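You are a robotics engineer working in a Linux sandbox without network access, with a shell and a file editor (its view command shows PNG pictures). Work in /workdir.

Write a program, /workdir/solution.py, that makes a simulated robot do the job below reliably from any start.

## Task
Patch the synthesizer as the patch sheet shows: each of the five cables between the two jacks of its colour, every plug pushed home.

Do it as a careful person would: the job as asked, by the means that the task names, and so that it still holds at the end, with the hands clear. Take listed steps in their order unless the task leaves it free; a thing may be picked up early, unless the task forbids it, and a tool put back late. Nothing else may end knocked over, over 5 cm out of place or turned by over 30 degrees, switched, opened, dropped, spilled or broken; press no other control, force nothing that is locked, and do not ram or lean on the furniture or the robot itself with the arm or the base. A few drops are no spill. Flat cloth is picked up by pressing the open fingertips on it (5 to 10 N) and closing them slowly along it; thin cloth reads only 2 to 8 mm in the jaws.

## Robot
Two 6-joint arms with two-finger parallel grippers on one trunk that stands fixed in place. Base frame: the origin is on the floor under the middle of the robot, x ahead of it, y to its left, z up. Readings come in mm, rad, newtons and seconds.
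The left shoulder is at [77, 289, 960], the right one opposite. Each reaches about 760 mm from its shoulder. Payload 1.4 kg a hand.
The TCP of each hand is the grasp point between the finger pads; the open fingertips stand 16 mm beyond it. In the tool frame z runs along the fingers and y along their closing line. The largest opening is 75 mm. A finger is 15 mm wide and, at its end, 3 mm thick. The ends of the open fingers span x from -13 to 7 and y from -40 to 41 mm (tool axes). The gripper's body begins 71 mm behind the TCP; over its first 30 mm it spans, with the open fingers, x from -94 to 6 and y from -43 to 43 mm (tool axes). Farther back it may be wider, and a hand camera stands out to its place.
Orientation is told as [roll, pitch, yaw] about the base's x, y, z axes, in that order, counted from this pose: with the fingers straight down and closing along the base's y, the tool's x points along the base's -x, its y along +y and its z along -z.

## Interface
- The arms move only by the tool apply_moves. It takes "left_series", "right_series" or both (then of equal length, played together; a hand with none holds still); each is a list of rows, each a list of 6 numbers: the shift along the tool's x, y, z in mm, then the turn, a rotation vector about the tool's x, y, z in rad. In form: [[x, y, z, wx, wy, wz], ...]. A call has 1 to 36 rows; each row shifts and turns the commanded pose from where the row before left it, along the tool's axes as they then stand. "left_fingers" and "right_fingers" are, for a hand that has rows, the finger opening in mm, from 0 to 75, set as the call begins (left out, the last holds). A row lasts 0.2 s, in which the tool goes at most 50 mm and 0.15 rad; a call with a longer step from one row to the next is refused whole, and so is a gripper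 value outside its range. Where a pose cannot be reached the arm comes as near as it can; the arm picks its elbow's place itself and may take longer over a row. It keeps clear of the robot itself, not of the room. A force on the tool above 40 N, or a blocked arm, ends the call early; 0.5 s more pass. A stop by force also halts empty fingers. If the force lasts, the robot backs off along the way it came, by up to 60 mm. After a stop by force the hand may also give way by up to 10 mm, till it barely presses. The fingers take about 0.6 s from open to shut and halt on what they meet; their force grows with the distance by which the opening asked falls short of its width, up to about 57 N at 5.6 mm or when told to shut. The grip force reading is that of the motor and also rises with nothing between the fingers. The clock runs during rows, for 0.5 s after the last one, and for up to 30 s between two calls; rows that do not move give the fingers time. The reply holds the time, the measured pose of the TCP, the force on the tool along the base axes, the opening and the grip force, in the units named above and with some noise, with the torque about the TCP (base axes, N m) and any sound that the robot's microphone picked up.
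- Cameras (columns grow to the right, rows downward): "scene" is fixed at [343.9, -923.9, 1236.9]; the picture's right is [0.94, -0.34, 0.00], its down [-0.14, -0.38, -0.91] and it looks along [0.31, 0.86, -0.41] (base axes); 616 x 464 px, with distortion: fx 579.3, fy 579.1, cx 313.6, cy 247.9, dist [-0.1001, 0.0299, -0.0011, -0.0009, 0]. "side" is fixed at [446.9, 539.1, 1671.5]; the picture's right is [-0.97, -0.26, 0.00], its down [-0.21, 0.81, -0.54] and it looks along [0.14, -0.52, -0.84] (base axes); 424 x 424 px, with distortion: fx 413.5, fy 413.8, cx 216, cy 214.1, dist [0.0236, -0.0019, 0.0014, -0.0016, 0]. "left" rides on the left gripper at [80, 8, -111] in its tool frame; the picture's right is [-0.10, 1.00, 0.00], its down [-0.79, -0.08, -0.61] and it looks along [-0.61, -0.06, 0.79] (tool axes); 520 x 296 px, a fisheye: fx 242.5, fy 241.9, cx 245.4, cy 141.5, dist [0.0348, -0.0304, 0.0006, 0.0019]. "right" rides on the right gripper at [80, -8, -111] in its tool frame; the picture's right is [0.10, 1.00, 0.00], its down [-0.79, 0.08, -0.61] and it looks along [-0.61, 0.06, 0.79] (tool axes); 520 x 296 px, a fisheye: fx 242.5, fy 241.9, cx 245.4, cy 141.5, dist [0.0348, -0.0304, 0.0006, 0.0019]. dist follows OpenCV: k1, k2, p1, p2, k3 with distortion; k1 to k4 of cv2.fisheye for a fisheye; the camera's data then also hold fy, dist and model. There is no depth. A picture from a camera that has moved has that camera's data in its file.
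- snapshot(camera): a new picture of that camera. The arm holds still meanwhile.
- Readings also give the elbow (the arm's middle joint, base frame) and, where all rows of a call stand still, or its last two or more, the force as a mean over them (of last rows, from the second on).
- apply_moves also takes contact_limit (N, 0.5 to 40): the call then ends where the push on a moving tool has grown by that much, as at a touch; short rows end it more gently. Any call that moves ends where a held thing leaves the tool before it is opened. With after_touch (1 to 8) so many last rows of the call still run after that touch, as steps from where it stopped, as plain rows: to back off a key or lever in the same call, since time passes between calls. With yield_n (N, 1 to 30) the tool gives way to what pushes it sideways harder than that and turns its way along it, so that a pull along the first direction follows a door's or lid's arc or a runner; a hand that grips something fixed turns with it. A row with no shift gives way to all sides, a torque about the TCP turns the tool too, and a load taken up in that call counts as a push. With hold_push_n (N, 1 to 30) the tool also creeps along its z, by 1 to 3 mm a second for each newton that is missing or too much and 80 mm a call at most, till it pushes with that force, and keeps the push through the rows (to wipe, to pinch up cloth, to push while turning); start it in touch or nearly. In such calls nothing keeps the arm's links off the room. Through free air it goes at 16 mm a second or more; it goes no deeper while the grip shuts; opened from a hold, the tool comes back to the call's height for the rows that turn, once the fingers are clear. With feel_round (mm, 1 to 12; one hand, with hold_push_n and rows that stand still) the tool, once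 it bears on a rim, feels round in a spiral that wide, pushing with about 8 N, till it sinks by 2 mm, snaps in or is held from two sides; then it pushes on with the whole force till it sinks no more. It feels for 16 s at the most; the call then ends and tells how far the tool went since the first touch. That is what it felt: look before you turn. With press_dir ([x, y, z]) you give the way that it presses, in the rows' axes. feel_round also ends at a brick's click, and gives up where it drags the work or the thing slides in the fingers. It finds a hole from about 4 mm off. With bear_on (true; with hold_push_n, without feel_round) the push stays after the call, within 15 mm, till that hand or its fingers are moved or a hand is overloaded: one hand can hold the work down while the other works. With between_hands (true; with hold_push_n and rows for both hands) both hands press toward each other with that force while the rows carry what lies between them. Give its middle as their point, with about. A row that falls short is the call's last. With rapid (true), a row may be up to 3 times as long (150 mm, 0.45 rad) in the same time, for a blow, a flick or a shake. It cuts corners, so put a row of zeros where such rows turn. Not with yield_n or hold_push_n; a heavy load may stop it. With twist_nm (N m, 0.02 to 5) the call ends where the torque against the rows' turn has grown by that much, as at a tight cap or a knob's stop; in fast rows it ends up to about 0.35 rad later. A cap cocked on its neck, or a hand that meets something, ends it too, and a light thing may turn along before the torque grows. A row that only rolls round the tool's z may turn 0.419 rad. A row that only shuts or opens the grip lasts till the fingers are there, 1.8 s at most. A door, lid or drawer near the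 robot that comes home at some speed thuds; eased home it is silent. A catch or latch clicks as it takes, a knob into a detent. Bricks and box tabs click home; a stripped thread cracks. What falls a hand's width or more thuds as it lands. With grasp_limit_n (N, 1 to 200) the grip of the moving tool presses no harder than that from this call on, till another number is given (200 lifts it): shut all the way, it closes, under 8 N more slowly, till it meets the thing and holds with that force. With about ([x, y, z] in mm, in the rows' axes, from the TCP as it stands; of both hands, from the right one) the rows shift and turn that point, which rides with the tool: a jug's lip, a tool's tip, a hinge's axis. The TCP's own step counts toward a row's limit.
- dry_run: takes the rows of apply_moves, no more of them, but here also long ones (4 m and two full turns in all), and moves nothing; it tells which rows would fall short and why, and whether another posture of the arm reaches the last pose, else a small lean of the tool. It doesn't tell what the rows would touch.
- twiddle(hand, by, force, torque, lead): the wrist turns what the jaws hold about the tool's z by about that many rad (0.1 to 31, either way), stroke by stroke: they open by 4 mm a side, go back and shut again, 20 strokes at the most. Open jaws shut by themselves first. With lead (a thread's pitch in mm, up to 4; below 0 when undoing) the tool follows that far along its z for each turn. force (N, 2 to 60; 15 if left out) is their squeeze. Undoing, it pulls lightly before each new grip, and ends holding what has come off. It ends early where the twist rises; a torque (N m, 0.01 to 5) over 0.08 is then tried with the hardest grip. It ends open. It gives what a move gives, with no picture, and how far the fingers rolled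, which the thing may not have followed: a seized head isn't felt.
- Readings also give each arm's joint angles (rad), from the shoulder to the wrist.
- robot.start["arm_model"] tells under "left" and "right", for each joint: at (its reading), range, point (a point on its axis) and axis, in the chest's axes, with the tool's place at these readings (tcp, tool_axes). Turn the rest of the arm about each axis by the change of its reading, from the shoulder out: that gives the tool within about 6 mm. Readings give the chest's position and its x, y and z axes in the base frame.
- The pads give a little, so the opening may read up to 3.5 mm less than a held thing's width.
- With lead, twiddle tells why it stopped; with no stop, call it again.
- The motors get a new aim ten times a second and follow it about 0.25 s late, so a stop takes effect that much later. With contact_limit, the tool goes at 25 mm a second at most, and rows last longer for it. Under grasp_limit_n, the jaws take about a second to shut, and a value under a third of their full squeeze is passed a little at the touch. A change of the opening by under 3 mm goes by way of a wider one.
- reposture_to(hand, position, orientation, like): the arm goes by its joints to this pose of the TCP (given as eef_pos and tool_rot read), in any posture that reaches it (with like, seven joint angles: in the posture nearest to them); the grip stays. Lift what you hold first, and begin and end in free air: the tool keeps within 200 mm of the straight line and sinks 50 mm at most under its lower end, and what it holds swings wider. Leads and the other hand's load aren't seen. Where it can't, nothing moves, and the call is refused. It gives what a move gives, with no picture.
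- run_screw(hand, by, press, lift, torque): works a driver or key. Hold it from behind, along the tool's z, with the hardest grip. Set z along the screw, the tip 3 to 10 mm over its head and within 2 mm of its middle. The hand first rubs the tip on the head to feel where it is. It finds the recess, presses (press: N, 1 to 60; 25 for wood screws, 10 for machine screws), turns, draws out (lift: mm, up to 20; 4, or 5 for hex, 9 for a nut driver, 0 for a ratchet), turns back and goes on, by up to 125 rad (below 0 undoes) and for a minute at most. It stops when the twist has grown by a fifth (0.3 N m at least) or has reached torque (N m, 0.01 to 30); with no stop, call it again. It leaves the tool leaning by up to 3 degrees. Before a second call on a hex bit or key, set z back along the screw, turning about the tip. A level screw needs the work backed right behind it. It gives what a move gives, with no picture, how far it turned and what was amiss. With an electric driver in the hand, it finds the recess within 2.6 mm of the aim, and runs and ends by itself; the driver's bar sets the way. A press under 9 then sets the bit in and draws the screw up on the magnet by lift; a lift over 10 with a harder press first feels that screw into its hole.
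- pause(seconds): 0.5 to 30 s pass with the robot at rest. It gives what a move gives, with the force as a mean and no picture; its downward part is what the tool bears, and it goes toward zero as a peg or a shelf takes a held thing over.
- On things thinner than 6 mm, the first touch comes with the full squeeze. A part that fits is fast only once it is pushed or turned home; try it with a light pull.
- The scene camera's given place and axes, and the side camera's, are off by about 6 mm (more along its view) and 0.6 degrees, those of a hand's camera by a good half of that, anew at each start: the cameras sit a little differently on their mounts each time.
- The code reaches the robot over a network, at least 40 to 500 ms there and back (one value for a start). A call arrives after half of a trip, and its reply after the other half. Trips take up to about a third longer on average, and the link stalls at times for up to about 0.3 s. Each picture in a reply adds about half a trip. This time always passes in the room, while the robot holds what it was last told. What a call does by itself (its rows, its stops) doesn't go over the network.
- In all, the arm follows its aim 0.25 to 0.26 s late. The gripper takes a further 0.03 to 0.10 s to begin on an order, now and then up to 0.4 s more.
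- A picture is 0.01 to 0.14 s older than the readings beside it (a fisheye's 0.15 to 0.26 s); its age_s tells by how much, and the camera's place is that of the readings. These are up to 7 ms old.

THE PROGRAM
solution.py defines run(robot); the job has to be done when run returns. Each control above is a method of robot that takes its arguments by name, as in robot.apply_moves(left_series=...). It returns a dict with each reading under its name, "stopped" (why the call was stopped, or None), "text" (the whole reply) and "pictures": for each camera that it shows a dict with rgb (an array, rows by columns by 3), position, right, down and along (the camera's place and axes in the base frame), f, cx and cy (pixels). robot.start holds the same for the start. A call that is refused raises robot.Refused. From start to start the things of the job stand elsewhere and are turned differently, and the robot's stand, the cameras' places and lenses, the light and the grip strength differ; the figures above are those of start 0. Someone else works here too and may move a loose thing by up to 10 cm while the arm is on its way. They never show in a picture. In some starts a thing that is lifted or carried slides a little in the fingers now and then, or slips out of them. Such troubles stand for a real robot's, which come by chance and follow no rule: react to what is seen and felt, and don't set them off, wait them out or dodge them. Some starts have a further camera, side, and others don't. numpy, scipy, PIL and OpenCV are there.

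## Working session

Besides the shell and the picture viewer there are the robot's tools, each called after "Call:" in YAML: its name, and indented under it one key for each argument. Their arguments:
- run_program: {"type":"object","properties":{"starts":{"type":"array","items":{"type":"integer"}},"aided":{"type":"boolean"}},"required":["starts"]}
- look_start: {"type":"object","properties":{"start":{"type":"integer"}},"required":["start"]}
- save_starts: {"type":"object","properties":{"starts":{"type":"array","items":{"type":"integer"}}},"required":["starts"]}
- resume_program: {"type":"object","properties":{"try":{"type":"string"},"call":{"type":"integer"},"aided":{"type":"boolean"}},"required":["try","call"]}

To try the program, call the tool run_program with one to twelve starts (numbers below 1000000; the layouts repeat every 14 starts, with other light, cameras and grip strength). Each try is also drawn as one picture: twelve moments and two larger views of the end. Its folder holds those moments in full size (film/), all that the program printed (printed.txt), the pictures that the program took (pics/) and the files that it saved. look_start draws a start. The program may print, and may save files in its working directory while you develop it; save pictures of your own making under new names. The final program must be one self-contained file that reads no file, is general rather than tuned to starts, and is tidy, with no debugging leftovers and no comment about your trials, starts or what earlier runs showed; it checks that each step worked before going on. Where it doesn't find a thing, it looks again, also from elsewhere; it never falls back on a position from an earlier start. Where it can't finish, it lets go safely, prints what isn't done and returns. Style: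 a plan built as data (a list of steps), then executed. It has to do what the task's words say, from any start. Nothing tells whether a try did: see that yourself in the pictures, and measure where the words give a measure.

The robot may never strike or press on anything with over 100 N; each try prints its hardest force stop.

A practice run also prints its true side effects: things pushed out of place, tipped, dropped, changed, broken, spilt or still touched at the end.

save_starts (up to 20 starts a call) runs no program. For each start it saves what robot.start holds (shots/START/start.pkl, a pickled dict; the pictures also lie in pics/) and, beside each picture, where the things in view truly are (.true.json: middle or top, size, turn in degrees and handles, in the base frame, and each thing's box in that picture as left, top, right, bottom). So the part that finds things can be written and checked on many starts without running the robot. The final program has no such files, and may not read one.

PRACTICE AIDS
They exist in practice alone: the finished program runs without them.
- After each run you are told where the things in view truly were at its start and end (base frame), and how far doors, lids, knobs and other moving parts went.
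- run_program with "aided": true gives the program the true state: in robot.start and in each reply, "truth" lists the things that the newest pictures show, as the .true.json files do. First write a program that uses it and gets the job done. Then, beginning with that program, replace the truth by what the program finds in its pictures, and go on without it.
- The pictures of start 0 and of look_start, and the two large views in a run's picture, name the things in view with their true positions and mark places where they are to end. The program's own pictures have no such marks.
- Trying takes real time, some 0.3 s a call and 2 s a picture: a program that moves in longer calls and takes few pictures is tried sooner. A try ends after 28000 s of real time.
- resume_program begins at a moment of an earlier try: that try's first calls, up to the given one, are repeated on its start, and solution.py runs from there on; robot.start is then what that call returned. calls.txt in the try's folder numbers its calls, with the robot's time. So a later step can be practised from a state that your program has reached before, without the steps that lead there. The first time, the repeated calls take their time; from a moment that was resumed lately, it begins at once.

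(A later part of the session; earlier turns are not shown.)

```bash
cd /workdir && cat src/f_plan.py | cut -c1-200 | sed -n 1,300p
```

```text
# ---------------------------------------------------------------- grasps
# A plug's pose has its origin at the pin's tip and its z axis toward the cable. In a grasp its y axis is the
# closing line, and lean is the angle from the pin to the fingers (above 0 with the camera on the pin's side).

FINGERS_FROM = 24.  # from the pin's tip to where the fingers begin
STEEP = rad(60)
SEATING_LEANS = range(45, 81, 5)
AJAR, NARROW, WIDE = 17., 20., 28.
HANGING_LEG = 225.  # how far the pins hang below the middle of their cable
CABLE_DROP, CABLE_BEND = 321., 68.  # a cable that hangs from a plug: its straight part with the other plug, and its bend
DIRECT_REACH = 570.  # from a shoulder, seen from above: no direct grasp is possible beyond
SWING = .7  # the share of the angle to its cable by which a plug swings when it is let go
STAND_OFF = Pose([0, 0, -55])  # from where a hand comes to the pin that it is to hold
LANE = 70.  # how far apart the plugs of a cable are laid
FREE = np.array([[-100., -600.], [250., 600.]])  # the part of the table on which things may be laid (table frame)

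# How a plug may be let go (degrees): the rise of its cable's end, and the hand's roll about it.
LAY_POSTURES = [(0, 0), (-20, 0), (20, 0), (0, -20), (0, 20), (-35, 0), *itertools.product((30, 60), (0, -30, 30, -60, 60, -90, 90))]

Seat = namedtuple("Seat", "cost turn mouth")
Relay = namedtuple("Relay", "plug held helper")  # a plug in the air, its new hold, and the other hand's pose in its frame
Haul = namedtuple("Haul", "path lay other cost", defaults=[0])  # the path lays a hanging plug as other; then comes the held one


def cheapest(options, judge, most):
    """The least cost and its result, or None, for options that come with rising costs; judge gives an added cost and a result."""
    least, best = np.inf, None
    for cost, option in itertools.islice(options, most):
        if cost + 1 > least:
            break
        extra, result = judge(option) or (np.inf, None)
        if cost + extra < least:
            least, best = cost + extra, result
    log(f"    cheapest {least:.1f}")  # DEV
    return least, best


@functools.cache
def layings():
    """All places and headings in which a plug might be laid, from above in the panel frame."""
    x, y, turn = np.array(list(itertools.product(range(-83, 240, 20), range(-576, 577, 24), rad(range(-180, 180, 15))))).T
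    return np.c_[x, y], np.c_[np.cos(turn), np.sin(turn)]


def nearness(course, others):
    """For courses of points (points by courses by 2), how near each comes to any of the others."""
    if not len(others):
        return np.full(course.shape[1], 999.)
    return KDTree(others).query(course)[0].min(0)


def plug_pose(tip, back, roll=0.):
    """With no roll, the y axis is level and the x axis points down."""
    across = unit(np.cross(UP, back)) if abs(back[2]) < .999 else np.array([0., 1., 0.])
    across = rot(np.asarray(back) * roll) @ across
    return Pose(tip, np.array([np.cross(across, back), across, back]).T)


@functools.lru_cache(maxsize=1000)
def in_hand(lean, bite=PLUG_RADIUS):
    """A plug's pose in the tool frame when the fingertips reach past its axis by bite.

    A hold that is too flat for a jack leaves room for the other hand at the pin.
    """
    axes, side = rot([0, np.pi + lean, 0]), np.sign(lean)
    corners = finger_corners(1, 0)[0] @ axes
    begin = FINGERS_FROM + (5 + bite * np.tan(lean - np.pi / 2) if lean > rad(88) else 0)
    return Pose(axes @ [side * ((side * corners[:, 0]).max() - bite), 0, corners[:, 2].min() - begin], axes)


def pin_hold(lean, turn):
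    """The pose, in a plug's frame, of a hand that holds its pin with this lean, turned so far round it."""
    axes = rot([0, 0, turn]) @ rot([0, np.pi + lean, 0]).T
    inner_corner = finger_corners(1, 0)[0].min(0)
    return Pose(4 * heading(turn) + (PIN - 1) * UP - axes @ inner_corner, axes)


def swing(held, wanted):
    """The poses, in a plug's frame, through which an open hand goes from one hold to another."""
    leans = np.linspace(lean_of(held), lean_of(wanted), 5)[1:-1]
    return [held.inv(), *(in_hand(lean, 4).inv() for lean in leans), wanted.inv()]


def hands_clash(hand, pose, opening, other_pose, other_opening):
    """Whether the two hands get in each other's way so."""
    (mine, r, tips), (theirs, s, _) = (hand_shape(name, NARROW) for name in (hand, HANDS[hand == "left"]))
    gaps = cdist(pose @ mine, other_pose @ theirs) - r[:, None] - s
    hands = ((pose, opening), (other_pose, other_opening))
    for (first, width), (second, other_width) in (hands, hands[::-1]):
        edges = np.concatenate([np.linspace(*finger_corners(side, width)[:2], 20) for side in (-1, 1)])
        if inside_hand(second.inv() @ first @ edges, other_width, 2.5).any():
            return True
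    return gaps[~(tips[:, None] & tips)].min() < 14


def lean_of(held):
    return np.arctan2(-held.R[0, 2], -held.R[2, 2])


def bite_of(held):
    return (squared(held).inv() @ fingertips(0))[:, 0].max()


def squared(held):
    """The same hold with the plug lying flat between the jaws."""
    axes = rot([0, np.pi + lean_of(held), 0])
    return Pose(held @ (PIN * UP) - axes @ (PIN * UP), axes)


def fingertips(opening):
    return np.concatenate([finger_corners(side, opening)[0] for side in (-1, 1)])


def tips_at(point, axes):
    """The tool's pose with these axes that has the lowest part of the shut fingertips at this point."""
    tips = fingertips(0) @ axes.T
    return Pose(point - tips[tips[:, 2] < tips[:, 2].min() + .5].mean(0), axes)


class Touch:
    """A pose of a hand with its fingertips on the ground, or height above it."""

    def __init__(self, bench, arm, tool, opening, cost=0., height=0., away=UP):
        self.bench, self.arm, self.tool, self.opening = bench, arm, tool, opening
        self.cost, self.height, self.away = cost, height, away

    def hover(self, height=40.):
        """A pose to come from and to go back to, pitched as little as the wrist allows; or None."""
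        outward = heading(azimuth(self.tool.p - SHOULDER[self.arm.hand]))
        for pitch, way in itertools.product(rad([0, 6, 12, 18]), (-self.tool.R[:, 2], self.away, UP)):
            pose = Pose(self.tool.p + height * way, rot(pitch * np.cross(outward, UP)) @ self.tool.R)
            if (way[2] > .3 and self.bench.can_take(self.arm, pose, self.opening)
                    and min(self.bench.clearance(self.arm, pose, self.opening)) > 3):
                return pose
        return None


class Grasp(Touch):
    """A way for an arm to take a plug where it lies; the closing jaws turn the plug by skew.

    Where the plug is off the ground the fingers go deeper, by spare at most; the lower finger keeps nearer to it.
    """

    def __init__(self, bench, arm, plug, lean, roll=0., skew=0., spare=0.):
        self.plug, self.lean, self.roll, self.skew, self.spare, self.direct = plug, lean, roll, skew, spare, False
        self.point, back = plug.at(FINGERS_FROM + 5), rot([0, 0, skew]) @ plug.back
        pose = plug_pose(self.point - (FINGERS_FROM + 5) * back, back, roll + np.pi * (lean < 0))
        tool = pose @ in_hand(lean).inv()
        height = (tool @ fingertips(2 * PLUG_RADIUS))[:, 2].min() - min(bench.ground(self.point), plug.lowest())
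        self.bite = PLUG_RADIUS + min(height, 0) / max(abs(pose.R[2, 0]), .3)
        self.deeper = min(max(height, 0) / max(-tool.R[2, 2], .3), spare)
        self.held = in_hand(lean, round(self.bite, 1)).shifted([0, 0, -self.deeper])
        tool = (pose @ self.held.inv()).shifted(tool.R[:, 1] * np.clip(6 * tool.R[2, 1], -3, 3))
        super().__init__(bench, arm, tool, WIDE, 0., height + self.deeper * tool.R[2, 2], -np.sign(lean) * pose.R[:, 0])

    def again(self, plug):
        """The same grasp for a plug that lies a little differently."""
        grasp = Grasp(self.bench, self.arm, plug, self.lean, self.roll, self.skew, self.spare)
        grasp.opening, grasp.direct = self.opening, self.direct
        return grasp


class Planner(Sight):
    """Chooses how to take, lay down and put in plugs."""

    def snagged(self, touch):
        """Whether the closing fingertips would meet a seated plug or the edge of the mat."""
        tips = touch.tool @ np.concatenate([fingertips(opening) for opening in (6, 16, touch.opening)])
        give = 1 if self.ground(tips.mean(0)) < self.mat else 5
        return (box_distance(self.table.inv() @ tips, MAT + [[-1, -1, 0], [1, 1, -give]]).min() < 0
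                or any(box_distance(self.panel.inv() @ tips, seated_box(jack)).min() < 0 for jack in self.seated))

    def room_for(self, touch, spare=3.):
        """The hand's least clearance at this touch; below 0 if the arm cannot take it."""
        arm = touch.arm
        if not self.can_take(arm, touch.tool, touch.opening, spare):
            return -1
        on_case = self.ground(touch.tool @ [0, 0, 16]) > self.mat
        tips, rest = self.clearance(arm, touch.tool.shifted(10.5 * on_case * UP), touch.opening)
        room = min(3 * tips - 6, rest - 5)
        return room if room < 0 or not self.snagged(touch) and touch.hover() else -1

    # -- seating

    def seat_for(self, arm, held, jack, turns=rad(np.arange(-82.5, 83, 7.5)), slants=(0,), shunned=()):
        """The plug's best pose at the jack's mouth for this hold, if possible not with a shunned turn; or None."""
        place, front, seats = self.panel @ jack_place(jack), azimuth(self.panel.R[:, 0]), []
        for slant, turn in itertools.product(slants, turns):
            mouth = Pose(place, rot([0, 0, front + turn]) @ rot([0, slant, 0]))
            home, entered, high = (mouth.shifted(h * UP) @ held.inv() for h in (HOME, ENTERED, 40))
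            if self.can_take(arm, home, NARROW, 10, .1) and self.can_take(arm, high, NARROW, 5, .05):
                tips, rest = self.clearance(arm, entered, NARROW)
                if tips > 1.5 and rest > 1:
                    cost = abs(turn) + .7 * abs(arm.joints(home)[4]) + 8 / min(rest + 4, 25) + 5 / min(tips, 9)
                    seats.append(Seat(cost + 30 * abs(slant), turn, mouth))
        return min(seats, key=lambda seat: seat.cost + sum(abs(seat.turn - turn) < .3 for turn in shunned), default=None)

    def seating_costs(self, jack):
        """What it costs to put a plug into this jack, for each hand and lean (degrees) that can; more with no lean to spare."""
        seats = {(hand, lean): self.seat_for(arm, in_hand(rad(lean)), jack)
                 for hand, arm in self.arms.items() for lean in (*SEATING_LEANS, 85)}
        return {(hand, lean): seat.cost + 2 * abs(rad(lean) - STEEP) + 2.5 * (lean > 75)
                + 1.2 * (not seats[hand, lean + 5]) + .8 * (not seats[hand, min(lean + 10, 85)])
                for (hand, lean), seat in seats.items() if seat and lean in SEATING_LEANS}

    # -- taking a plug

    def choose_grasp(self, plug, seating, clutter, failed, hands=HANDS):
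        """The best way to take a plug that is unlike the failed ones, or None. A direct grasp can go into the jack as it is."""
        flat, options, best = max(1 - 1.5 * abs(plug.back[2]), 0), [], None
        failed = [grasp for grasp in failed if norm(grasp.plug.middle - plug.middle) < 20]
        rolls = range(-45, 46, 5) if flat > .5 else range(-180, 180, 15)
        leans = [*SEATING_LEANS, *range(90, 141, 10), *range(-40, -141, -10)]
        for hand, lean, roll, skew in itertools.product(hands, leans, rolls, range(-36, 37, 12)):
            if norm(plug.middle - SHOULDER[hand]) < 800:
                anew = 8 + abs(abs(lean) - 80) / 60 + 3 * (lean < 0) + 3 * all(key[0] != hand for key in seating)
                cost = seating.get((hand, lean), anew) + abs(roll) * flat / 40 + abs(skew) / 15
                options.append((cost, hand, lean, roll, skew))
        for cost, hand, lean, roll, skew in sorted(options):
            if best and cost > best.cost:
                break
            arm, deepest = self.arms[hand], None
            for spare, (opening, extra) in itertools.product((7, 2, -2), ((WIDE, 0), (NARROW, 1.5))):
                grasp = Grasp(self, arm, plug, rad(lean), rad(roll), rad(skew), spare)
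                grasp.opening, deepest = opening + abs(skew) / 6, deepest or grasp
                bite = grasp.bite + min(spare, 0)
                grasp.direct = (hand, lean) in seating and bite > 3.5
                grasp.cost = cost + .7 * (PLUG_RADIUS - bite) + 4 * ((hand, lean) in seating and not grasp.direct)
                alike = sum(other.arm is arm and norm(other.tool.minus(grasp.tool)[3:]) < .45 for other in failed)
                grasp.cost += extra + (deepest.deeper - grasp.deeper) / 6 + 2 * alike ** 2
                if grasp is deepest and (best and grasp.cost > best.cost or not self.can_take(arm, grasp.tool, opening)):
                    break
                holds = bite > .8 + abs(skew) / 24
                room = self.room_for(grasp) if holds and not (best and grasp.cost > best.cost) else -1
                if room >= 0:
                    in_the_way = min(inside_hand(grasp.tool.inv() @ clutter, grasp.opening, 2.5).sum(), 30)
                    stretch = max(14 - inverse(hand, grasp.tool)[1], 0)
                    in_loops = max(-5 - self.off_loops(arm, grasp.tool, grasp.opening), 0)
                    grasp.cost += in_the_way / 6 + 12 / (min(room, 20) + 3) - .5 + stretch / 8 + in_loops / 15
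                    best = grasp if best is None or grasp.cost < best.cost else best
        if best:
            best.cost += 3 * len(failed)
            log(f"grasp {best.arm.hand} lean {np.degrees(best.lean):.0f} roll {np.degrees(best.roll):.0f} skew {np.degrees(best.skew):.0f} bite {best.bite:.1f} direct {best.direct} cost {best.cost:.1f
        return best

    # -- a new grip in the air

    def free_in_air(self, arm, pose):
        """Whether the arm takes this pose at ease, with the hand well clear of everything."""
        return (self.can_take(arm, pose, WIDE, 15, .12) and min(self.clearance(arm, pose, WIDE)) > 25
                and self.off_loops(arm, pose, WIDE) > 5)

    def choose_relay(self, arm, held, seating, start, goal, anchor):
        """The cost and the way (or None) for the other hand to hold a plug by its pin while this one takes a better hold.

        The plug is on its way from start to goal; anchor is where its other end is seated.
        """
        leans = {lean: cost for (hand, lean), cost in seating.items() if hand == arm.hand}
        if not leans or lean_of(held) < 0:
            return np.inf, None
        helper, side, wanted = self.other(arm), 1 if arm.hand == "right" else -1, in_hand(rad(min(leans, key=leans.get)), 8)
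        tools, options = swing(held, wanted), []
        holds = [pin_hold(rad(lean), -side * rad(turn)) for turn in range(90, 181, 15) for lean in (135, 150, 120)]
        holds = [hold for hold in holds if not hands_clash(arm.hand, tools[0], 11, hold, AJAR)
                 and not any(hands_clash(arm.hand, tool, NARROW, hold, 3) for tool in tools)]
        tail, most = (start + 40 * UP, 370) if anchor is None else (anchor + 60 * UP, 250)
        places = self.panel @ np.array(list(itertools.product(range(-220, 21, 40), range(-280, 281, 40), range(120, 281, 40))))
        for place in places[(norm(places - tail) < most + 50) & (norm(places - SHOULDER[helper.hand]) < 680)] if holds else ():
            overhang = max(TABLE[0, 0] + 35 - (self.table.inv() @ place)[0], 0)
            outward, detour = azimuth(place - SHOULDER[arm.hand]), norm(place - start) + norm(place - goal) + 3 * overhang
            for yaw, tilt, roll in itertools.product(rad(range(-30, 46, 15)), rad((30, 50, 70)), rad((40, 65, 90))):
                options.append((detour / 150 + abs(yaw) / 2, (place, outward + side * yaw, tilt, side * roll)))

        def judge(option):
            place, yaw, tilt, roll = option
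            plug = Pose(place, tool_axes(yaw, tilt) @ rot([0, 0, roll])) @ tools[2].inv()
            cable, ends = np.linspace(plug @ [0, 0, PLUG_LENGTH + 25], tail, 20), [plug @ tools[0], plug @ tools[-1]]
            if norm(cable[0] - tail) > most or not all(self.free_in_air(arm, tool) for tool in ends):
                return None
            for rank, hold in enumerate(plug @ hold for hold in holds):
                if (self.free_in_air(helper, hold) and self.free_in_air(helper, hold @ STAND_OFF)
                        and all(self.links_apart(helper, helper.joints(hold), arm.joints(tool)) > 10 for tool in ends)):
                    fouled = sum(inside_hand(tool.inv() @ cable, 0, 12).sum() for tool in (*ends, hold))
                    return fouled / 2 + rank / 10 + max(norm(cable[0] - tail) - 230, 0) / 50, Relay(plug, wanted, holds[rank])
            return None

        cost, relay = cheapest(sorted(options, key=lambda option: option[0]), judge, 6000)
        if relay: log("relay", arm.hand, "at", self.panel.inv() @ relay.plug.p, "back", relay.plug.R[:, 2] @ self.panel.R, f"to {np.degrees(lean_of(wanted)):.0f} helper lean {np.degrees(np.arccos(-rel
        return cost, relay

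    # -- laying a plug down

    def on_table(self, places):
        """Places that are given from above in the panel frame, in the table frame."""
        moved = self.table.inv() @ self.panel
        return places @ moved.R[:2, :2].T + moved.p[:2]

    def footing(self, middles, backs):
```

```bash
cd /workdir && cat src/f_plan.py | cut -c1-200 | sed -n 300,540p; cat dev/ed.py dev/build.py
```

```text
    def footing(self, middles, backs):
        """What it costs to lay plugs so, for the edges near them; and which of them lie on the panel."""
        body = middles + np.array([-12, 12])[:, None, None] * backs
        case = box_distance(body, CASE[:, :2])
        mat, free = (box_distance(self.on_table(body), box) for box in (MAT[:, :2], FREE))
        on_panel = ((case < -12) & (body[..., 0] < KNOBS[0, 0] - 12)).all(0)
        beside = ((case > 24) & (abs(mat) > 19) & (free < 0)).all(0)
        cost = 60 / np.maximum(case.min(0) - 20, 1) + 20 / np.maximum(-free.max(0), 1)
        return np.where(on_panel, 0, np.where(beside, cost, np.inf)), on_panel

    def laid(self, costs, middles, backs):
        """Plugs that lie so, each with its cost, the cheapest first."""
        for i in np.argsort(costs)[:np.isfinite(costs).sum()]:
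            point = self.panel @ [*middles[i], 0]
            yield costs[i], Plug([*point[:2], self.ground(point) + PLUG_RADIUS], self.panel.R @ [*backs[i], 0])

    def stages(self, plug, goal, others, anchor):
        """Places to set this plug down on its way to the goal, clear of the others; anchor is where its other end is seated.

        Each comes as the plug that is set down and the plug as it lies once it has swung toward its cable.
        """
        middles, backs = layings()
        start, goal, tail = self.from_above([plug.middle, goal, plug.at(190) if anchor is None else anchor])
        costs, on_panel = self.footing(middles, backs)
        costs[cdist(middles, self.from_above(list(SHOULDER.values()))).min(1) > DIRECT_REACH + 60] = np.inf
        on_nut = nearness(middles + np.array([-10, 0, 10])[:, None, None] * backs, JACK_PLACES[:, :2]) < 17
        costs += np.where(on_panel & on_nut, np.inf, 4 * on_panel)
        costs += norm(middles - start) / 150 + norm(middles - goal) / 200
        bearing = np.arctan2(*backs.T[::-1])
        strain = wrap(np.arctan2(*(tail - middles).T[::-1]) - bearing)
        costs += 1.2 * abs(strain)
        span = norm(middles + 64 * backs - tail)
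        if anchor is None:
            costs += np.maximum(span - 200, 0) / 50
        else:
            costs += np.where(span > 235, np.inf, abs(span - 175) / 40)
        for jack in self.seated:
            if norm(jack_place(jack)[:2] - tail) > 1:
                box = loop_box(jack)[:, :2]
                costs += (1 if box_crossed(box, start, goal) else 3) * box_crossed(box, start, middles)
        course = middles + np.array([-20, 20, 70])[:, None, None] * backs
        costs += np.maximum(65 - nearness(course, self.from_above(others)), 0) / 10
        bearing = bearing + SWING * strain
        swung = self.laid(costs, middles, np.c_[np.cos(bearing), np.sin(bearing)])
        return ((cost, (put, lying)) for (cost, put), (_, lying) in zip(self.laid(costs, middles, backs), swung))

    def direct_take(self, plug, seating, skews):
        """The cost and the grasp with which a plug that lies so, give or take these skews, goes straight into its jack."""
        for (hand, lean), cost in sorted(seating.items(), key=lambda item: item[1]):
            if norm((plug.middle - SHOULDER[hand])[:2]) < DIRECT_REACH:
                takes = (Grasp(self, self.arms[hand], plug, rad(lean), 0, skew) for skew in skews)
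                if all(self.room_for(take) > 4 and self.off_loops(take.arm, take.tool, WIDE) > -5 for take in takes):
                    return cost - min(seating.values()), Grasp(self, self.arms[hand], plug, rad(lean))
        return None

    def within_grasp(self, plug, hands):
        """Whether one of these hands can easily take a plug that lies so, if only to lay it down elsewhere."""
        grasps = (Grasp(self, self.arms[hand], plug, rad(lean)) for hand in hands for lean in (90, 105, 120))
        return any(self.room_for(grasp, 15) > 12 and self.off_loops(grasp.arm, grasp.tool, WIDE) > -5 for grasp in grasps)

    def lay_as(self, arm, lean, plug, postures):
        """The cost and the grasp in which a plug that is held with this lean is laid so, flat if that can be."""
        for rise, roll in rad(postures):
            lift = max(MIDDLE * np.sin(rise) + PIN_RADIUS, (MIDDLE - PLUG_LENGTH) * np.sin(rise) + 3, PLUG_RADIUS) - PLUG_RADIUS
            lay = Grasp(self, arm, Plug(plug.middle + lift * UP, plug.back + np.tan(rise) * UP), lean, roll)
            if self.room_for(lay) > 12 and self.off_loops(arm, lay.tool, WIDE) > -5:
                return 2 * abs(rise) + 2 * abs(roll), lay
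        return None

    def choose_lay(self, arm, lean, seating, stages):
        """The cost and the grasp (or None) in which to lay down a plug that is held with this lean, for a better grasp."""
        def judge(stage):
            put, lying = stage
            take = self.direct_take(lying, seating, (0,))
            handy = take or self.within_grasp(lying, {hand for hand, _ in seating})
            lay = handy and self.lay_as(arm, lean, put, LAY_POSTURES)
            if not lay:
                return None
            tolerant = take and self.direct_take(lying, seating, (0, -.25, .25))
            return lay[0] + (tolerant[0] if tolerant else take[0] + 2.5 if take else 6), lay[1]

        cost, lay = cheapest(stages, judge, 1500)
        if lay: log("stage", told(self, lay), f"cost {cost:.1f}")  # DEV
        return cost, lay

    # -- laying a whole cable out

    def lanes(self, goal, others, staying, panel_is_free):
        """Places to lay a cable out in a U, as a plug midway between its two; its way to the goal should miss what is staying."""
        middles, backs = layings()
        aside, goal = LANE / 2 * backs @ [[0, 1], [-1, 0]], self.from_above(goal)
        (costs, on_panel), (more, also) = (self.footing(middles + side * aside, backs) for side in (-1, 1))
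        course = np.array([middles + ahead * backs + side * aside for ahead in (-24, 20, 60, 100, 140, 170) for side in (-1, 1)])
        from_case, room = box_distance(course, CASE[:, :2]), nearness(course, self.from_above(others))
        clear = np.where(on_panel & also, panel_is_free & (from_case.max(0) < 0) & (course[..., 0].max(0) < KNOBS[0, 0]),
                         (from_case.min(0) > 15) & (box_distance(self.on_table(course), FREE).max(0) < 0)
                         & (abs(middles[:, 1]) > CASE[1, 1] + LANE))
        costs += more + norm(middles - goal) / 100 + 8 * on_panel + np.maximum(70 - room, 0) / 15
        costs += 10 * (nearness(np.linspace(middles, np.tile(goal, (len(middles), 1)), 20), self.from_above(staying)) < 25)
        return self.laid(np.where(clear & (room > 35), costs, np.inf), middles, backs)

    def lane_plugs(self, lane, seating):
        """The two plugs of a lane and what it will cost to take them; or None."""
        plugs, total = [], 0
        for side in (-1, 1):
            point = lane.middle + side * LANE / 2 * np.cross(UP, lane.back)
            plug = Plug([*point[:2], self.ground(point) + PLUG_RADIUS], lane.back)
            take = self.direct_take(plug, seating, (0, -.2, .2))
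            if not take and not self.within_grasp(plug, HANDS):
                return None
            plugs.append(plug)
            total += min(take[0] / 2, 1.5) if take else 2
        return total, plugs

    def hemmed_in(self, plug):
        """Whether a plug lies on the synthesizer, or before or behind it."""
        return abs(self.from_above(plug.middle)[1]) < CASE[1, 1] + 20

    def lies_behind(self, plug):
        return self.hemmed_in(plug) and self.from_above(plug.middle)[0] > CASE[1, 0]

    def hang_over(self, arm, held, like, points):
        """Poses, turned little from this one, in which the pin at the far end of the held plug's cable hangs at these points."""
        outward = heading(azimuth(points[0] - SHOULDER[arm.hand]))
        for pitch, yaw in sorted(itertools.product((0, .2, .4, .6, .8, 1, -.3), (0, -.3, .3, -.6, .6)), key=norm):
            axes = rot(pitch * np.cross(outward, UP)) @ rot(yaw * UP) @ like.R
            back = axes @ held.R[:, 2]
            half = np.arccos(-back[2]) / 2
            fall = CABLE_BEND * (np.sin(half) * unit(back * [1, 1, 0]) - np.cos(half) * UP) - CABLE_DROP * UP
            poses = [Pose(point - fall - axes @ (held @ [0, 0, PLUG_LENGTH]), axes) for point in points]
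            if all(self.can_take(arm, pose, 12, 6, .06) for pose in poses):
                return poses
        return None

    def choose_haul(self, arm, held, seating, lanes):
        """How to lay out a cable that hangs from its held plug; or None."""
        def judge(lane):
            cost, plugs = self.lane_plugs(lane, seating) or (0, [])
            for plug, other in itertools.permutations(plugs, 2):
                lay = self.lay_as(arm, lean_of(held), plug, LAY_POSTURES)
                points = [other.tip + ahead * lane.back + rise * UP
                          for ahead, rise in ((0, 90), (0, 25), (0, -10), (35, -45), (85, -95), (135, -145))]
                path = lay and self.hang_over(arm, held, lay[1].tool, points)
                if path:
                    return cost + lay[0], Haul(path, lay[1], other)
            return None

        cost, haul = cheapest(lanes, judge, 1500)
        if haul: log("haul", told(self, haul.lay), "other", self.from_above(haul.other.middle), f"cost {cost:.1f}")  # DEV
        return haul and haul._replace(cost=cost)

    # -- taking a cable

    def pinch_at(self, arm, point, tangent):
        """The best way to close the fingertips on a cable on the mat, or None."""
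        point, best = np.r_[point[:2], self.mat], None
        for turn in rad(np.arange(-60, 61, 7.5)):
            yaw = azimuth(point - SHOULDER[arm.hand]) + turn
            skew = np.arcsin(abs(np.cross(heading(yaw), tangent)[2]))
            for tilt in rad(np.arange(12, 57, 4)) if skew < rad(42) else ():
                touch = Touch(self, arm, tips_at(point, tool_axes(yaw, tilt)), WIDE)
                room = self.room_for(touch, 6)
                if room >= 3:
                    touch.cost = 2 * skew + tilt + 12 / (min(room, 20) + 3)
                    best = touch if best is None or touch.cost < best.cost else best
                    break
        return best

    def choose_pinch(self, points, tangents, off_middle, others):
        """The best way to take a cable near its middle and clear of the others, or None."""
        pinches, apart = [], nearness(points[None, :, :2], others[:, :2])
        for i, arm in itertools.product(np.flatnonzero((off_middle < 22) & (apart > 24)), self.arms.values()):
            pinch = self.pinch_at(arm, points[i], tangents[i])
            if pinch:
                pinch.cost += off_middle[i] / 10 + max(35 - apart[i], 0) / 20
                pinches.append(pinch)
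        best = min(pinches, key=lambda pinch: pinch.cost, default=None)
        if best:  # DEV
            log(f"pinch {best.arm.hand} at {self.panel.inv() @ best.tool @ [6, 0, 16]} tilt {np.degrees(np.arccos(-best.tool.R[2, 2])):.0f} yaw {np.degrees(azimuth(best.tool.R[:, 2])):.0f} cost {best.
        return best

    def hooks(self, arm, point):
        """A few ways to set the shut fingertips down at this point, the plainest first."""
        outward = azimuth(point - SHOULDER[arm.hand])
        ways = itertools.product(rad([0, -15, 15, -30, 30, -38, 38]), rad([*range(15, 51, 7), *range(54, 64, 3)]),
                                 rad(range(-80, 81, 20)))
        hooks = (tool_axes(outward + turn, tilt) @ rot([0, 0, roll])
                 for turn, tilt, roll in sorted(ways, key=lambda way: abs(way[0]) + way[1] + abs(way[2])))
        hooks = (axes for axes in hooks if self.room_for(Touch(self, arm, tips_at(point, axes), 0), 4) >= 0)
        return list(itertools.islice(hooks, 8))

    def choose_drag(self, points, off_middle, others):
        """Touches along which a fingertip, set down inside the bend of a cable, draws it nearer; or None."""
        options, hooks = [], {}
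        for i, arm, turn, length in itertools.product(np.flatnonzero(off_middle < 40), self.arms.values(),
                                                      rad(np.arange(-75, 76, 15)), (55, 70, 85, 100, 130)):
            shoulder, inward = SHOULDER[arm.hand], points[norm(points - points[i]) < 50].mean(0) - points[i]
            way = heading(azimuth(shoulder - points[i]) + turn)
            start, end = (np.r_[(points[i] + ahead * way)[:2], self.mat] for ahead in (-14, length))
            course = np.linspace(start, end, 8)
            room = box_distance(self.panel.inv() @ course, CASE).min()
            if (norm(points - start).min() > 11 and unit(inward) @ way < -.3 and room > 45
                    and box_distance((self.table.inv() @ end)[:2], MAT[:, :2]) < -30 and norm(start - shoulder) < 755
                    and nearness(course[:, None, :2], others[:, :2])[0] > 42):
                cost = off_middle[i] / 15 + norm(start - shoulder) / 30 + norm(end - shoulder) / 20 + 150 / room
                options.append((cost + length / 60, (i, arm, turn), start, end))
        for _, key, start, end in sorted(options, key=lambda option: option[0]):
            arm = key[1]
            if key not in hooks and len(hooks) < 40:
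                hooks[key] = self.hooks(arm, start)
            pitch = np.cross(UP, heading(azimuth(start - SHOULDER[arm.hand])))
            for axes, upright in itertools.product(hooks.get(key, ()), (.3, 0, .5)):
                path = [Touch(self, arm, tips_at(start + share * (end - start), rot(share * upright * pitch) @ axes), 0)
                        for share in np.linspace(0, 1, 16)]
                if all(self.room_for(touch) >= 0 for touch in path):
                    log(f"drag {arm.hand} from {self.panel.inv() @ start} to {self.panel.inv() @ end} tilt {np.degrees(np.arccos(-axes[2, 2])):.0f} roll {np.degrees(np.arcsin(axes[2, 1])):.0f} upright
                    return path
        return None

    def choose_lane(self, pinch, seating, lanes):
        """The plugs of a cable that hangs from this pinch as they will lie, and poses that lay it out; or None."""
        arm, tilt = pinch.arm, np.arccos(-pinch.tool.R[2, 2])

        def judge(lane):
            cost, plugs = self.lane_plugs(lane, seating) or (0, [])
            first = lane.tip - PLUG_RADIUS * UP
            for turn, more in itertools.product(rad([90, -90, 75, -75, 60, -60, 45, -45]), (0, .2, .4)) if plugs else ():
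                outward = heading(azimuth(first - SHOULDER[arm.hand]))
                axes = rot(more * np.cross(outward, UP)) @ tool_axes(azimuth(lane.back) + turn, tilt)
                path = [tips_at(first + ahead * lane.back + (HANGING_LEG - ahead) * UP, axes) for ahead in range(-20, 190, 25)]
                path.append(path[-1].shifted(20 * lane.back - 8 * UP))
                if (all(self.can_take(arm, pose, WIDE) and min(self.clearance(arm, pose, WIDE)) > 12 for pose in path[::-1])
                        and Touch(self, arm, path[-1], WIDE).hover()):
                    return cost + 3 * abs(np.cos(turn)) + 2 * more, (plugs, path)
            return None

        _, lane = cheapest(lanes, judge, 1500)
        if lane: log("lane", [self.from_above(p.middle) for p in lane[0]], f"heading {np.degrees(azimuth(lane[0][0].back @ self.panel.R)):.0f} yaw {np.degrees(azimuth(lane[1][0].R[:, 2])):.0f}")  # DE
        return lane
W='/workdir/src/'
def sub(f,a,b):
    s=open(W+f).read(); assert s.count(a)==1,(f,s.count(a),a); open(W+f,'w').write(s.replace(a,b))
def swap(f,start,end,new):
    s=open(W+f).read(); i=s.index(start); j=s.index(end,i+1) if end else len(s); open(W+f,'w').write(s[:i]+new+s[j:])
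import glob,sys,re
src=''.join(open(f).read() for f in sorted(glob.glob('/workdir/src/[a-z]_*.py')))
if sys.argv[1]=='final':
    src=''.join(l for l in src.splitlines(True) if not l.rstrip().endswith('# DEV'))
else:
    src+=open('/workdir/dev/devhooks.py').read()+open('/workdir/dev/truth.py').read()
    if sys.argv[1].endswith('.py'): src+=open(sys.argv[1]).read()
    elif sys.argv[1]=='dev' and len(sys.argv)>2:
        src+=f'\n_STOP[0]={sys.argv[2]}\n'
    elif sys.argv[1]=='resume':
        path=glob.glob(f'/workdir/runs/{sys.argv[2]}*/ck_{sys.argv[3]}.pkl')[0];n=int(sys.argv[4]) if len(sys.argv)>4 else 99
        src+=f'\ndef run(robot):\n    b,order,tries=restore(robot,{path!r})\n    _STOP[0]=sum(tries.values())+{n};_STOP[1]=9999\n    try: work(b,tries)\n    except Done: pass\n    b.free_hands()\n'
    src+='\n_run=run\ndef run(robot):\n    t0=time.process_time()\n    try: _run(Spy(robot))\n    except Done: pass\n    except Exception:\n        import traceback;log(traceback.format_exc());raise\n    finally: log("cpu",time.process_time()-t0)\n'
compile(src,'solution','exec')
open('/workdir/solution.py','w').write(src)
```

```bash
cd /workdir && cat src/b_cam.py src/e_sheet.py | cut -c1-220
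```

```text
# ---------------------------------------------------------------- cameras

# Hue and its tolerance (degrees), and the least saturation, of each cable.
COLOURS = {"red": (1, 9, .42), "yellow": (46, 9, .5), "green": (133, 22, .27),
           "blue": (221, 16, .33), "purple": (277, 24, .25)}


class View:
    """A picture with its lens and its pose in the base frame (axes: right, down, along)."""

    def __init__(self, name, data):
        self.name, self.rgb = name, np.ascontiguousarray(data["rgb"])
        u, _, vt = np.linalg.svd(np.array([data["right"], data["down"], data["along"]], float).T)
        self.given = self.pose = Pose(data["position"], u @ vt)
        self.f = np.array([data["f"], data.get("fy", data["f"])], float)
        self.c = np.array([data["cx"], data["cy"]], float)
        self.k = np.r_[np.array(data.get("dist", []), float), np.zeros(5)]
        self.fisheye = data.get("model") == "fisheye"
        self.size = np.array(self.rgb.shape[1::-1])
        self.colours, self.grey = {}, np.ones(3)
        self.doubt, self.spread = 2.5, .006  # how far off it may be at the panel, and more for each mm from there
        self.clear = np.ones(self.rgb.shape[:2], np.uint8)
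        if self.fisheye:
            pixels = np.stack(np.meshgrid(*map(np.arange, self.size)), -1)
            self.clear[norm((pixels - self.c) / self.f) > 1.07] = 0

    def colour(self, name):
        """How clearly each pixel has this cable's colour, from 0 to 1."""
        if name not in self.colours:
            hue, tolerance, least = COLOURS[name]
            smooth = cv2.GaussianBlur(np.float32(self.rgb / self.grey / 255), (0, 0), 0.6)
            h, s, v = cv2.split(cv2.cvtColor(smooth, cv2.COLOR_RGB2HSV))
            off = abs((h - hue + 180) % 360 - 180) / tolerance
            value = np.clip(2.5 - 2 * off, 0, 1) * np.clip(.5 + (s - least) / .16, 0, 1) * np.clip(s * v / .04 - .7, 0, 1)
            strength = s * v * (value > .2)
            share = strength / (cv2.dilate(strength, np.ones((5, 5))) + 1e-6)
            self.colours[name] = value * np.clip(4 * share - .9, 0, 1)
        return self.colours[name]

    def cable_pixels(self):
        return (sum(self.colour(name) for name in COLOURS) > .4).astype(np.uint8)

    def lens(self, q):
        k = self.k
        if self.fisheye:
            r = np.hypot(q[..., 0], q[..., 1])
            t = np.arctan2(r, q[..., 2])
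            s = np.minimum(t * t, 2.)
            scale = t * (1 + s * (k[0] + s * (k[1] + s * (k[2] + s * k[3])))) / np.maximum(r, 1e-9)
            return q[..., :2] * scale[..., None] * self.f + self.c
        depth = np.maximum(q[..., 2], 1e-3)
        x, y = q[..., 0] / depth, q[..., 1] / depth
        s = np.minimum(x * x + y * y, 1.2)
        m = 1 + s * (k[0] + s * (k[1] + s * k[4]))
        return np.stack([x * m + 2 * k[2] * x * y + k[3] * (s + 2 * x * x),
                         y * m + k[2] * (s + 2 * y * y) + 2 * k[3] * x * y], -1) * self.f + self.c

    def project(self, points, pose=None):
        return self.lens((pose or self.pose).inv() @ points)

    def rays(self, pixels):
        pixels = np.asarray(pixels, float)
        n = (pixels - self.c) / self.f
        for _ in range(10):
            if self.fisheye:
                t = norm(n)[..., None]
                q = np.concatenate([n * np.sinc(t / np.pi), np.cos(t)], -1)
            else:
                q = np.concatenate([n, np.ones_like(n[..., :1])], -1)
            n = n + (pixels - self.lens(q)) / self.f
        return unit(q) @ self.pose.R.T

    def on_level(self, pixels, z):
        rays = self.rays(pixels)
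        return self.pose.p + rays * ((z - self.pose.p[2]) / np.minimum(rays[..., 2], -1e-3))[..., None]

    def sample(self, image, pixels):
        """The image's values at these pixels, zero outside it."""
        shape = pixels.shape[:-1]
        uv = np.clip(pixels, -99, 9999).astype(np.float32).reshape(-1, shape[-1], 2)
        return cv2.remap(image, uv[..., 0], uv[..., 1], cv2.INTER_LINEAR).reshape(shape + image.shape[2:])

    def hide(self, points, margin):
        """Mark what lies behind the hull of these points as not to be used."""
        local = self.pose.inv() @ np.reshape(points, (-1, 3))
        local = local[local[:, 2] > 0.15 * norm(local)]
        if len(local) > 2:
            hull = cv2.convexHull(np.round(np.clip(self.lens(local), -3000, 3000)).astype(np.int32))
            cv2.fillConvexPoly(self.clear, hull, 0)
            cv2.polylines(self.clear, [hull], True, 0, 2 * margin + 1)

    def hide_hand(self, tool, opening, margin):
        for side in (-1, 1):
            corners = finger_corners(side, opening)
            for i in range(len(corners) - 1):
                self.hide(tool @ corners[i:i + 2], margin)
        self.hide(tool @ list(itertools.product((-94, 7), (-64, 0, 64), (-60, -100))), margin)


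def pose_jacobian(view, pose, points):
    """Pixels of the points and their derivatives by Pose.nudged."""
    pixels = view.project(points, pose)
    steps = np.diag([.01, .01, .01, 1e-5, 1e-5, 1e-5])
    return pixels, np.stack([(view.project(points, pose.nudged(s)) - pixels) / s.sum() for s in steps], -1)


# ---------------------------------------------------------------- the synthesizer's panel

PITCH, COLUMNS, ROW_X = 48., 6, {"OUT": 0., "IN": -46.}
JACKS = list(itertools.product(ROW_X, range(COLUMNS)))
PANEL_HEIGHT = 51.5
STRIP = (-25., 16., 156.)
FACE_X, FACE_Y, FACE_RES = (-72., 42.), (-162., 162.), 0.5


def jack_place(jack):
    row, column = jack
    return np.array([ROW_X[row], PITCH * ((COLUMNS - 1) / 2 - column), 0.])


JACK_PLACES = np.array([jack_place(jack) for jack in JACKS])


def plane_grid(x_range, y_range, res, z=0.):
    x, y = np.meshgrid(np.arange(*x_range, res) + res / 2, np.arange(*y_range, res) + res / 2, indexing="ij")
    return np.stack([x, y, np.full_like(x, z)], -1)


def masked_correlation(image, seen, patch, least=0.5):
    """Normalised correlation of a patch with an image of which only some pixels count."""
    def slide(a, b):
        return cv2.matchTemplate(a.astype(np.float32), b.astype(np.float32), cv2.TM_CCORR)
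    ones, patch = np.ones_like(patch), patch - patch.mean()
    image = (image - (image * seen).sum() / max(seen.sum(), 1)) * seen
    n = np.maximum(slide(seen, ones), 1)
    si, sp = slide(image, ones), slide(seen, patch)
    spread_i = np.maximum(slide(image * image, ones) - si * si / n, 0) + 1e-4 * n
    spread_p = np.maximum(slide(seen, patch * patch) - sp * sp / n, 0) + 2e-3 * n
    score = (slide(image, patch) - si * sp / n) / np.sqrt(spread_i * spread_p)
    return np.where(n > least * patch.size, score, -1), n / patch.size


def peak(score):
    """The highest score with its place to a fraction of a cell; None if it lies on the border."""
    i, j = np.unravel_index(score.argmax(), score.shape)
    if not (0 < i < score.shape[0] - 1 and 0 < j < score.shape[1] - 1) or score[i - 1:i + 2, j - 1:j + 2].min() < -.9:
        return None
    s = score[i - 1:i + 2, j - 1:j + 2].astype(float)
    slope = np.array([s[2, 1] - s[0, 1], s[1, 2] - s[1, 0]]) / 2
    cross = (s[2, 2] + s[0, 0] - s[0, 2] - s[2, 0]) / 4
    curve = np.array([[s[2, 1] + s[0, 1] - 2 * s[1, 1], cross], [cross, s[1, 2] + s[1, 0] - 2 * s[1, 1]]])
    return s[1, 1], np.array([i, j]) + np.clip(-np.linalg.solve(curve - 1e-6 * np.eye(2), slope), -1, 1)


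class Face:
    """The panel's printed face: drawn from its measures at first, then learnt from pictures."""

    def __init__(self):
        grid = plane_grid(FACE_X, FACE_Y, FACE_RES)
        x, y = grid[..., 0], grid[..., 1]
        self.look = np.where((x > STRIP[0]) & (x < STRIP[1]) & (abs(y) < STRIP[2]), .9, .2).astype(np.float32)
        self.patches = []
        for row, column in JACKS:
            jack = jack_place((row, column))
            r = norm(grid - jack)
            self.look[r < 5.2] = .58
            self.look[r < 2.1] = .05
            self.look[(abs(x - jack[0] + 14.5) < 3.5) & (abs(y - jack[1]) < 15)] = .55
            self.patches.append((jack + [6, 0, 0], 14, 14) if row == "OUT" else (jack, 9, 14))
        self.total, self.weight = 1e-3 * self.look, np.full_like(self.look, 1e-3)
        self.learnt = False

    @staticmethod
    def rectified(view, pose, margin, res):
        """The picture's brightness on the panel's plane, and where that is free of hands and cables."""
        grid = plane_grid((FACE_X[0] - margin, FACE_X[1] + margin), (FACE_Y[0] - margin, FACE_Y[1] + margin), res)
        pixels = view.project(grid, pose)
        free = view.clear * (cv2.dilate(view.cable_pixels(), np.ones((3, 3))) == 0)
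        grey = view.rgb.astype(np.float32).mean(-1) / 255
        return view.sample(grey, pixels), (view.sample(free.astype(np.float32), pixels) > .99).astype(np.float32)

    def search(self, view, pose, margin, turns, scales, res=2.):
        """The best match of the whole face when the camera is shifted, turned and scaled about the panel."""
        patch = cv2.resize(self.look, None, fx=FACE_RES / res, fy=FACE_RES / res, interpolation=cv2.INTER_AREA)
        best = (-1, pose)
        for turn, scale in itertools.product(turns, scales):
            tried = Pose(R=rot([0, 0, turn])) @ Pose(pose.p * scale, pose.R)
            score, share = masked_correlation(*self.rectified(view, tried, margin, res), patch, 0.4)
            score = score * share ** 0.25
            i, j = np.unravel_index(score.argmax(), score.shape)
            if score[i, j] > best[0]:
                best = (score[i, j], tried.shifted([margin - i * res, margin - j * res, 0]))
        return best

    def matches(self, view, pose, margin, res):
        """Points of the face and the pixels at which their surroundings are found."""
        grey, seen = self.rectified(view, pose, margin, res)
        look = cv2.resize(self.look, None, fx=FACE_RES / res, fy=FACE_RES / res, interpolation=cv2.INTER_AREA)
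        look = cv2.GaussianBlur(look, (0, 0), 0.7 / res)
        m, points, found = round(2 * margin / res), [], []
        for centre, half_x, half_y in self.patches:
            i0, i1 = (round((centre[0] + s * half_x - FACE_X[0]) / res) for s in (-1, 1))
            j0, j1 = (round((centre[1] + s * half_y - FACE_Y[0]) / res) for s in (-1, 1))
            window = np.s_[i0:i1 + m, j0:j1 + m]
            best = peak(masked_correlation(grey[window], seen[window], look[i0:i1, j0:j1], 0.6)[0])
            if best and best[0] > 0.6:
                points.append(centre)
                found.append(centre + np.r_[best[1] * res - margin, 0])
        return np.reshape(points, (-1, 3)), view.project(np.reshape(found, (-1, 3)), pose)

    def register(self, view, guess, spread, margins=(12, 6, 3, 3)):
        """The camera's pose in the panel frame, its information matrix and the points that agree; or None."""
        prior = np.diag(np.repeat(spread, 3) ** -2.)
        pose, rng = guess, np.random.default_rng(0)
        for margin in margins:
            points, found = self.matches(view, pose, margin, 1. if margin > 4 else FACE_RES)
            if len(points) < 4:
                return None
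            pixels, J = pose_jacobian(view, pose, points)

            def step(weights):
                info = np.einsum("n,nki,nkj->ij", weights, J, J)
                pull = np.einsum("n,nki,nk->i", weights, J, found - pixels) - prior @ pose.minus(guess)
                return np.linalg.solve(info + prior, pull), info

            def agreement(d, tolerance):
                return 1 / (1 + (norm(found - pixels - J @ d) / tolerance) ** 2) ** 2

            tolerance = max(0.9, margin / 4)
            trials = [step(10. * (rng.permutation(len(points)) < 3))[0] for _ in range(60)]
            d = max(trials, key=lambda t: agreement(t, tolerance).sum())
            for _ in range(5):
                d, info = step(10 * agreement(d, tolerance))
                pose = pose.nudged(d)
                pixels, J = pose_jacobian(view, pose, points)
                d = np.zeros(6)
        good = points[norm(found - pixels) < 0.9]
        return (pose, info, good) if len(good) >= max(5, 0.5 * len(points)) else None

    def learn(self, view, pose):
        """Take over the labels from a registered picture, the more the finer it shows them."""
        grey, seen = self.rectified(view, pose, 0, FACE_RES)
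        grid = plane_grid(FACE_X, FACE_Y, FACE_RES)
        x = grid[..., 0]
        levels = []
        for rows in (((x > 8) & (x < 13)) | (abs(x + 7.5) < 1), (abs(x + 33) < 4) | (abs(x - 22) < 2)):
            counted = seen * rows * (abs(grid[..., 1]) < 150)
            share = ndimage.gaussian_filter1d(counted.sum(0), 20) + 1e-6
            levels.append(ndimage.gaussian_filter1d((grey * counted).sum(0), 20) / share)
            seen = seen * (share > 2)
        light, dark = levels
        grey = .2 + .7 * (grey - dark) / np.maximum(light - dark, .05)
        weight = seen * (light - dark > .1) * (pose.p[2] / norm(grid - pose.p) ** 2 * 250) ** 4
        self.total, self.weight = self.total + weight * np.clip(grey, 0, 1.1), self.weight + weight
        self.look = (self.total / self.weight).astype(np.float32)
        if not self.learnt:
            self.learnt = True
            for column in range(COLUMNS):
                y = jack_place(("OUT", column))[1]
                self.patches += [(np.array([x, y + side * 11, 0]), half, 12)
                                 for x, half in ((-19, 11), (-61, 8)) for side in (-1, 1)]
                self.patches.append((np.array([24, y, 0]), 13, 20))
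            self.patches += [(np.array([0, 146, 0]), 9, 14), (np.array([-46, 144, 0]), 8, 12),
                             (np.array([12, -150, 0]), 10, 10), (np.array([-22, -150, 0]), 10, 10)]


# ---------------------------------------------------------------- the patch sheet

# The corners of the panel's dark face, as the sheet draws it (panel frame).
DRAWN_FACE = np.float32([[76, 160], [76, -160], [-72, -160], [-72, 160]])


def dark_outlines(view):
    """The outlines of dark shapes, alone and in close pairs."""
    grey = cv2.GaussianBlur(view.rgb.max(-1), (0, 0), 0.7)
    for level in range(50, 170, 15):
        dark = cv2.morphologyEx((grey < level).astype(np.uint8), cv2.MORPH_OPEN, np.ones((3, 3)))
        shapes = [c[:, 0] for c in cv2.findContours(dark, cv2.RETR_LIST, cv2.CHAIN_APPROX_SIMPLE)[0]
                  if 250 < cv2.contourArea(c) < dark.size / 5]
        yield from shapes
        for a, b in itertools.combinations(shapes, 2):
            if norm(a.mean(0) - b.mean(0)) < norm(np.ptp(a, axis=0)):
                yield np.vstack([a, b])


def read_drawing(view):
    """The two jacks of each colour in the sheet's drawing of the panel; None unless it reads clearly."""
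    disc = np.array([[0, 0], [1.5, 0], [-1.5, 0], [0, 1.5], [0, -1.5]])
    dots = np.array([jack_place(jack)[:2] + disc for jack in JACKS])
    best = (.3, None)
    for outline in dark_outlines(view):
        rays = view.rays(cv2.convexHull(outline)[:, 0])
        axes = plug_pose(view.pose.p, unit(rays.mean(0))).R
        flat = np.float32(500 * (rays @ axes)[:, :2] / (rays @ axes)[:, 2:])
        hull = cv2.convexHull(flat)
        rough = cv2.approxPolyDP(hull, .015 * cv2.arcLength(hull, True), True)[:, 0]
        if len(rough) < 4:
            continue
        corners = max(map(np.array, itertools.combinations(rough, 4)), key=cv2.contourArea)
        if cv2.contourArea(corners) < .85 * cv2.contourArea(hull):
            continue
        for turn in range(4):
            warp = cv2.getPerspectiveTransform(DRAWN_FACE, np.roll(corners, turn, 0))
            places = cv2.perspectiveTransform(dots, warp) / 500
            pixels = view.project(view.pose.p + np.dstack([places, np.ones(dots.shape[:2])]) @ axes.T)
            shown = {colour: view.sample(view.colour(colour), pixels).mean(1) for colour in COLOURS}
            ranks = {colour: np.argsort(-values) for colour, values in shown.items()}
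            margin = min(shown[colour][rank[1]] - shown[colour][rank[2]] for colour, rank in ranks.items())
            if margin > best[0] and len({i for rank in ranks.values() for i in rank[:2]}) == 2 * len(COLOURS):
                best = (margin, {colour: [JACKS[i] for i in sorted(rank[:2])] for colour, rank in ranks.items()})
    log("sheet", view.name, best)  # DEV
    return best[1]
```

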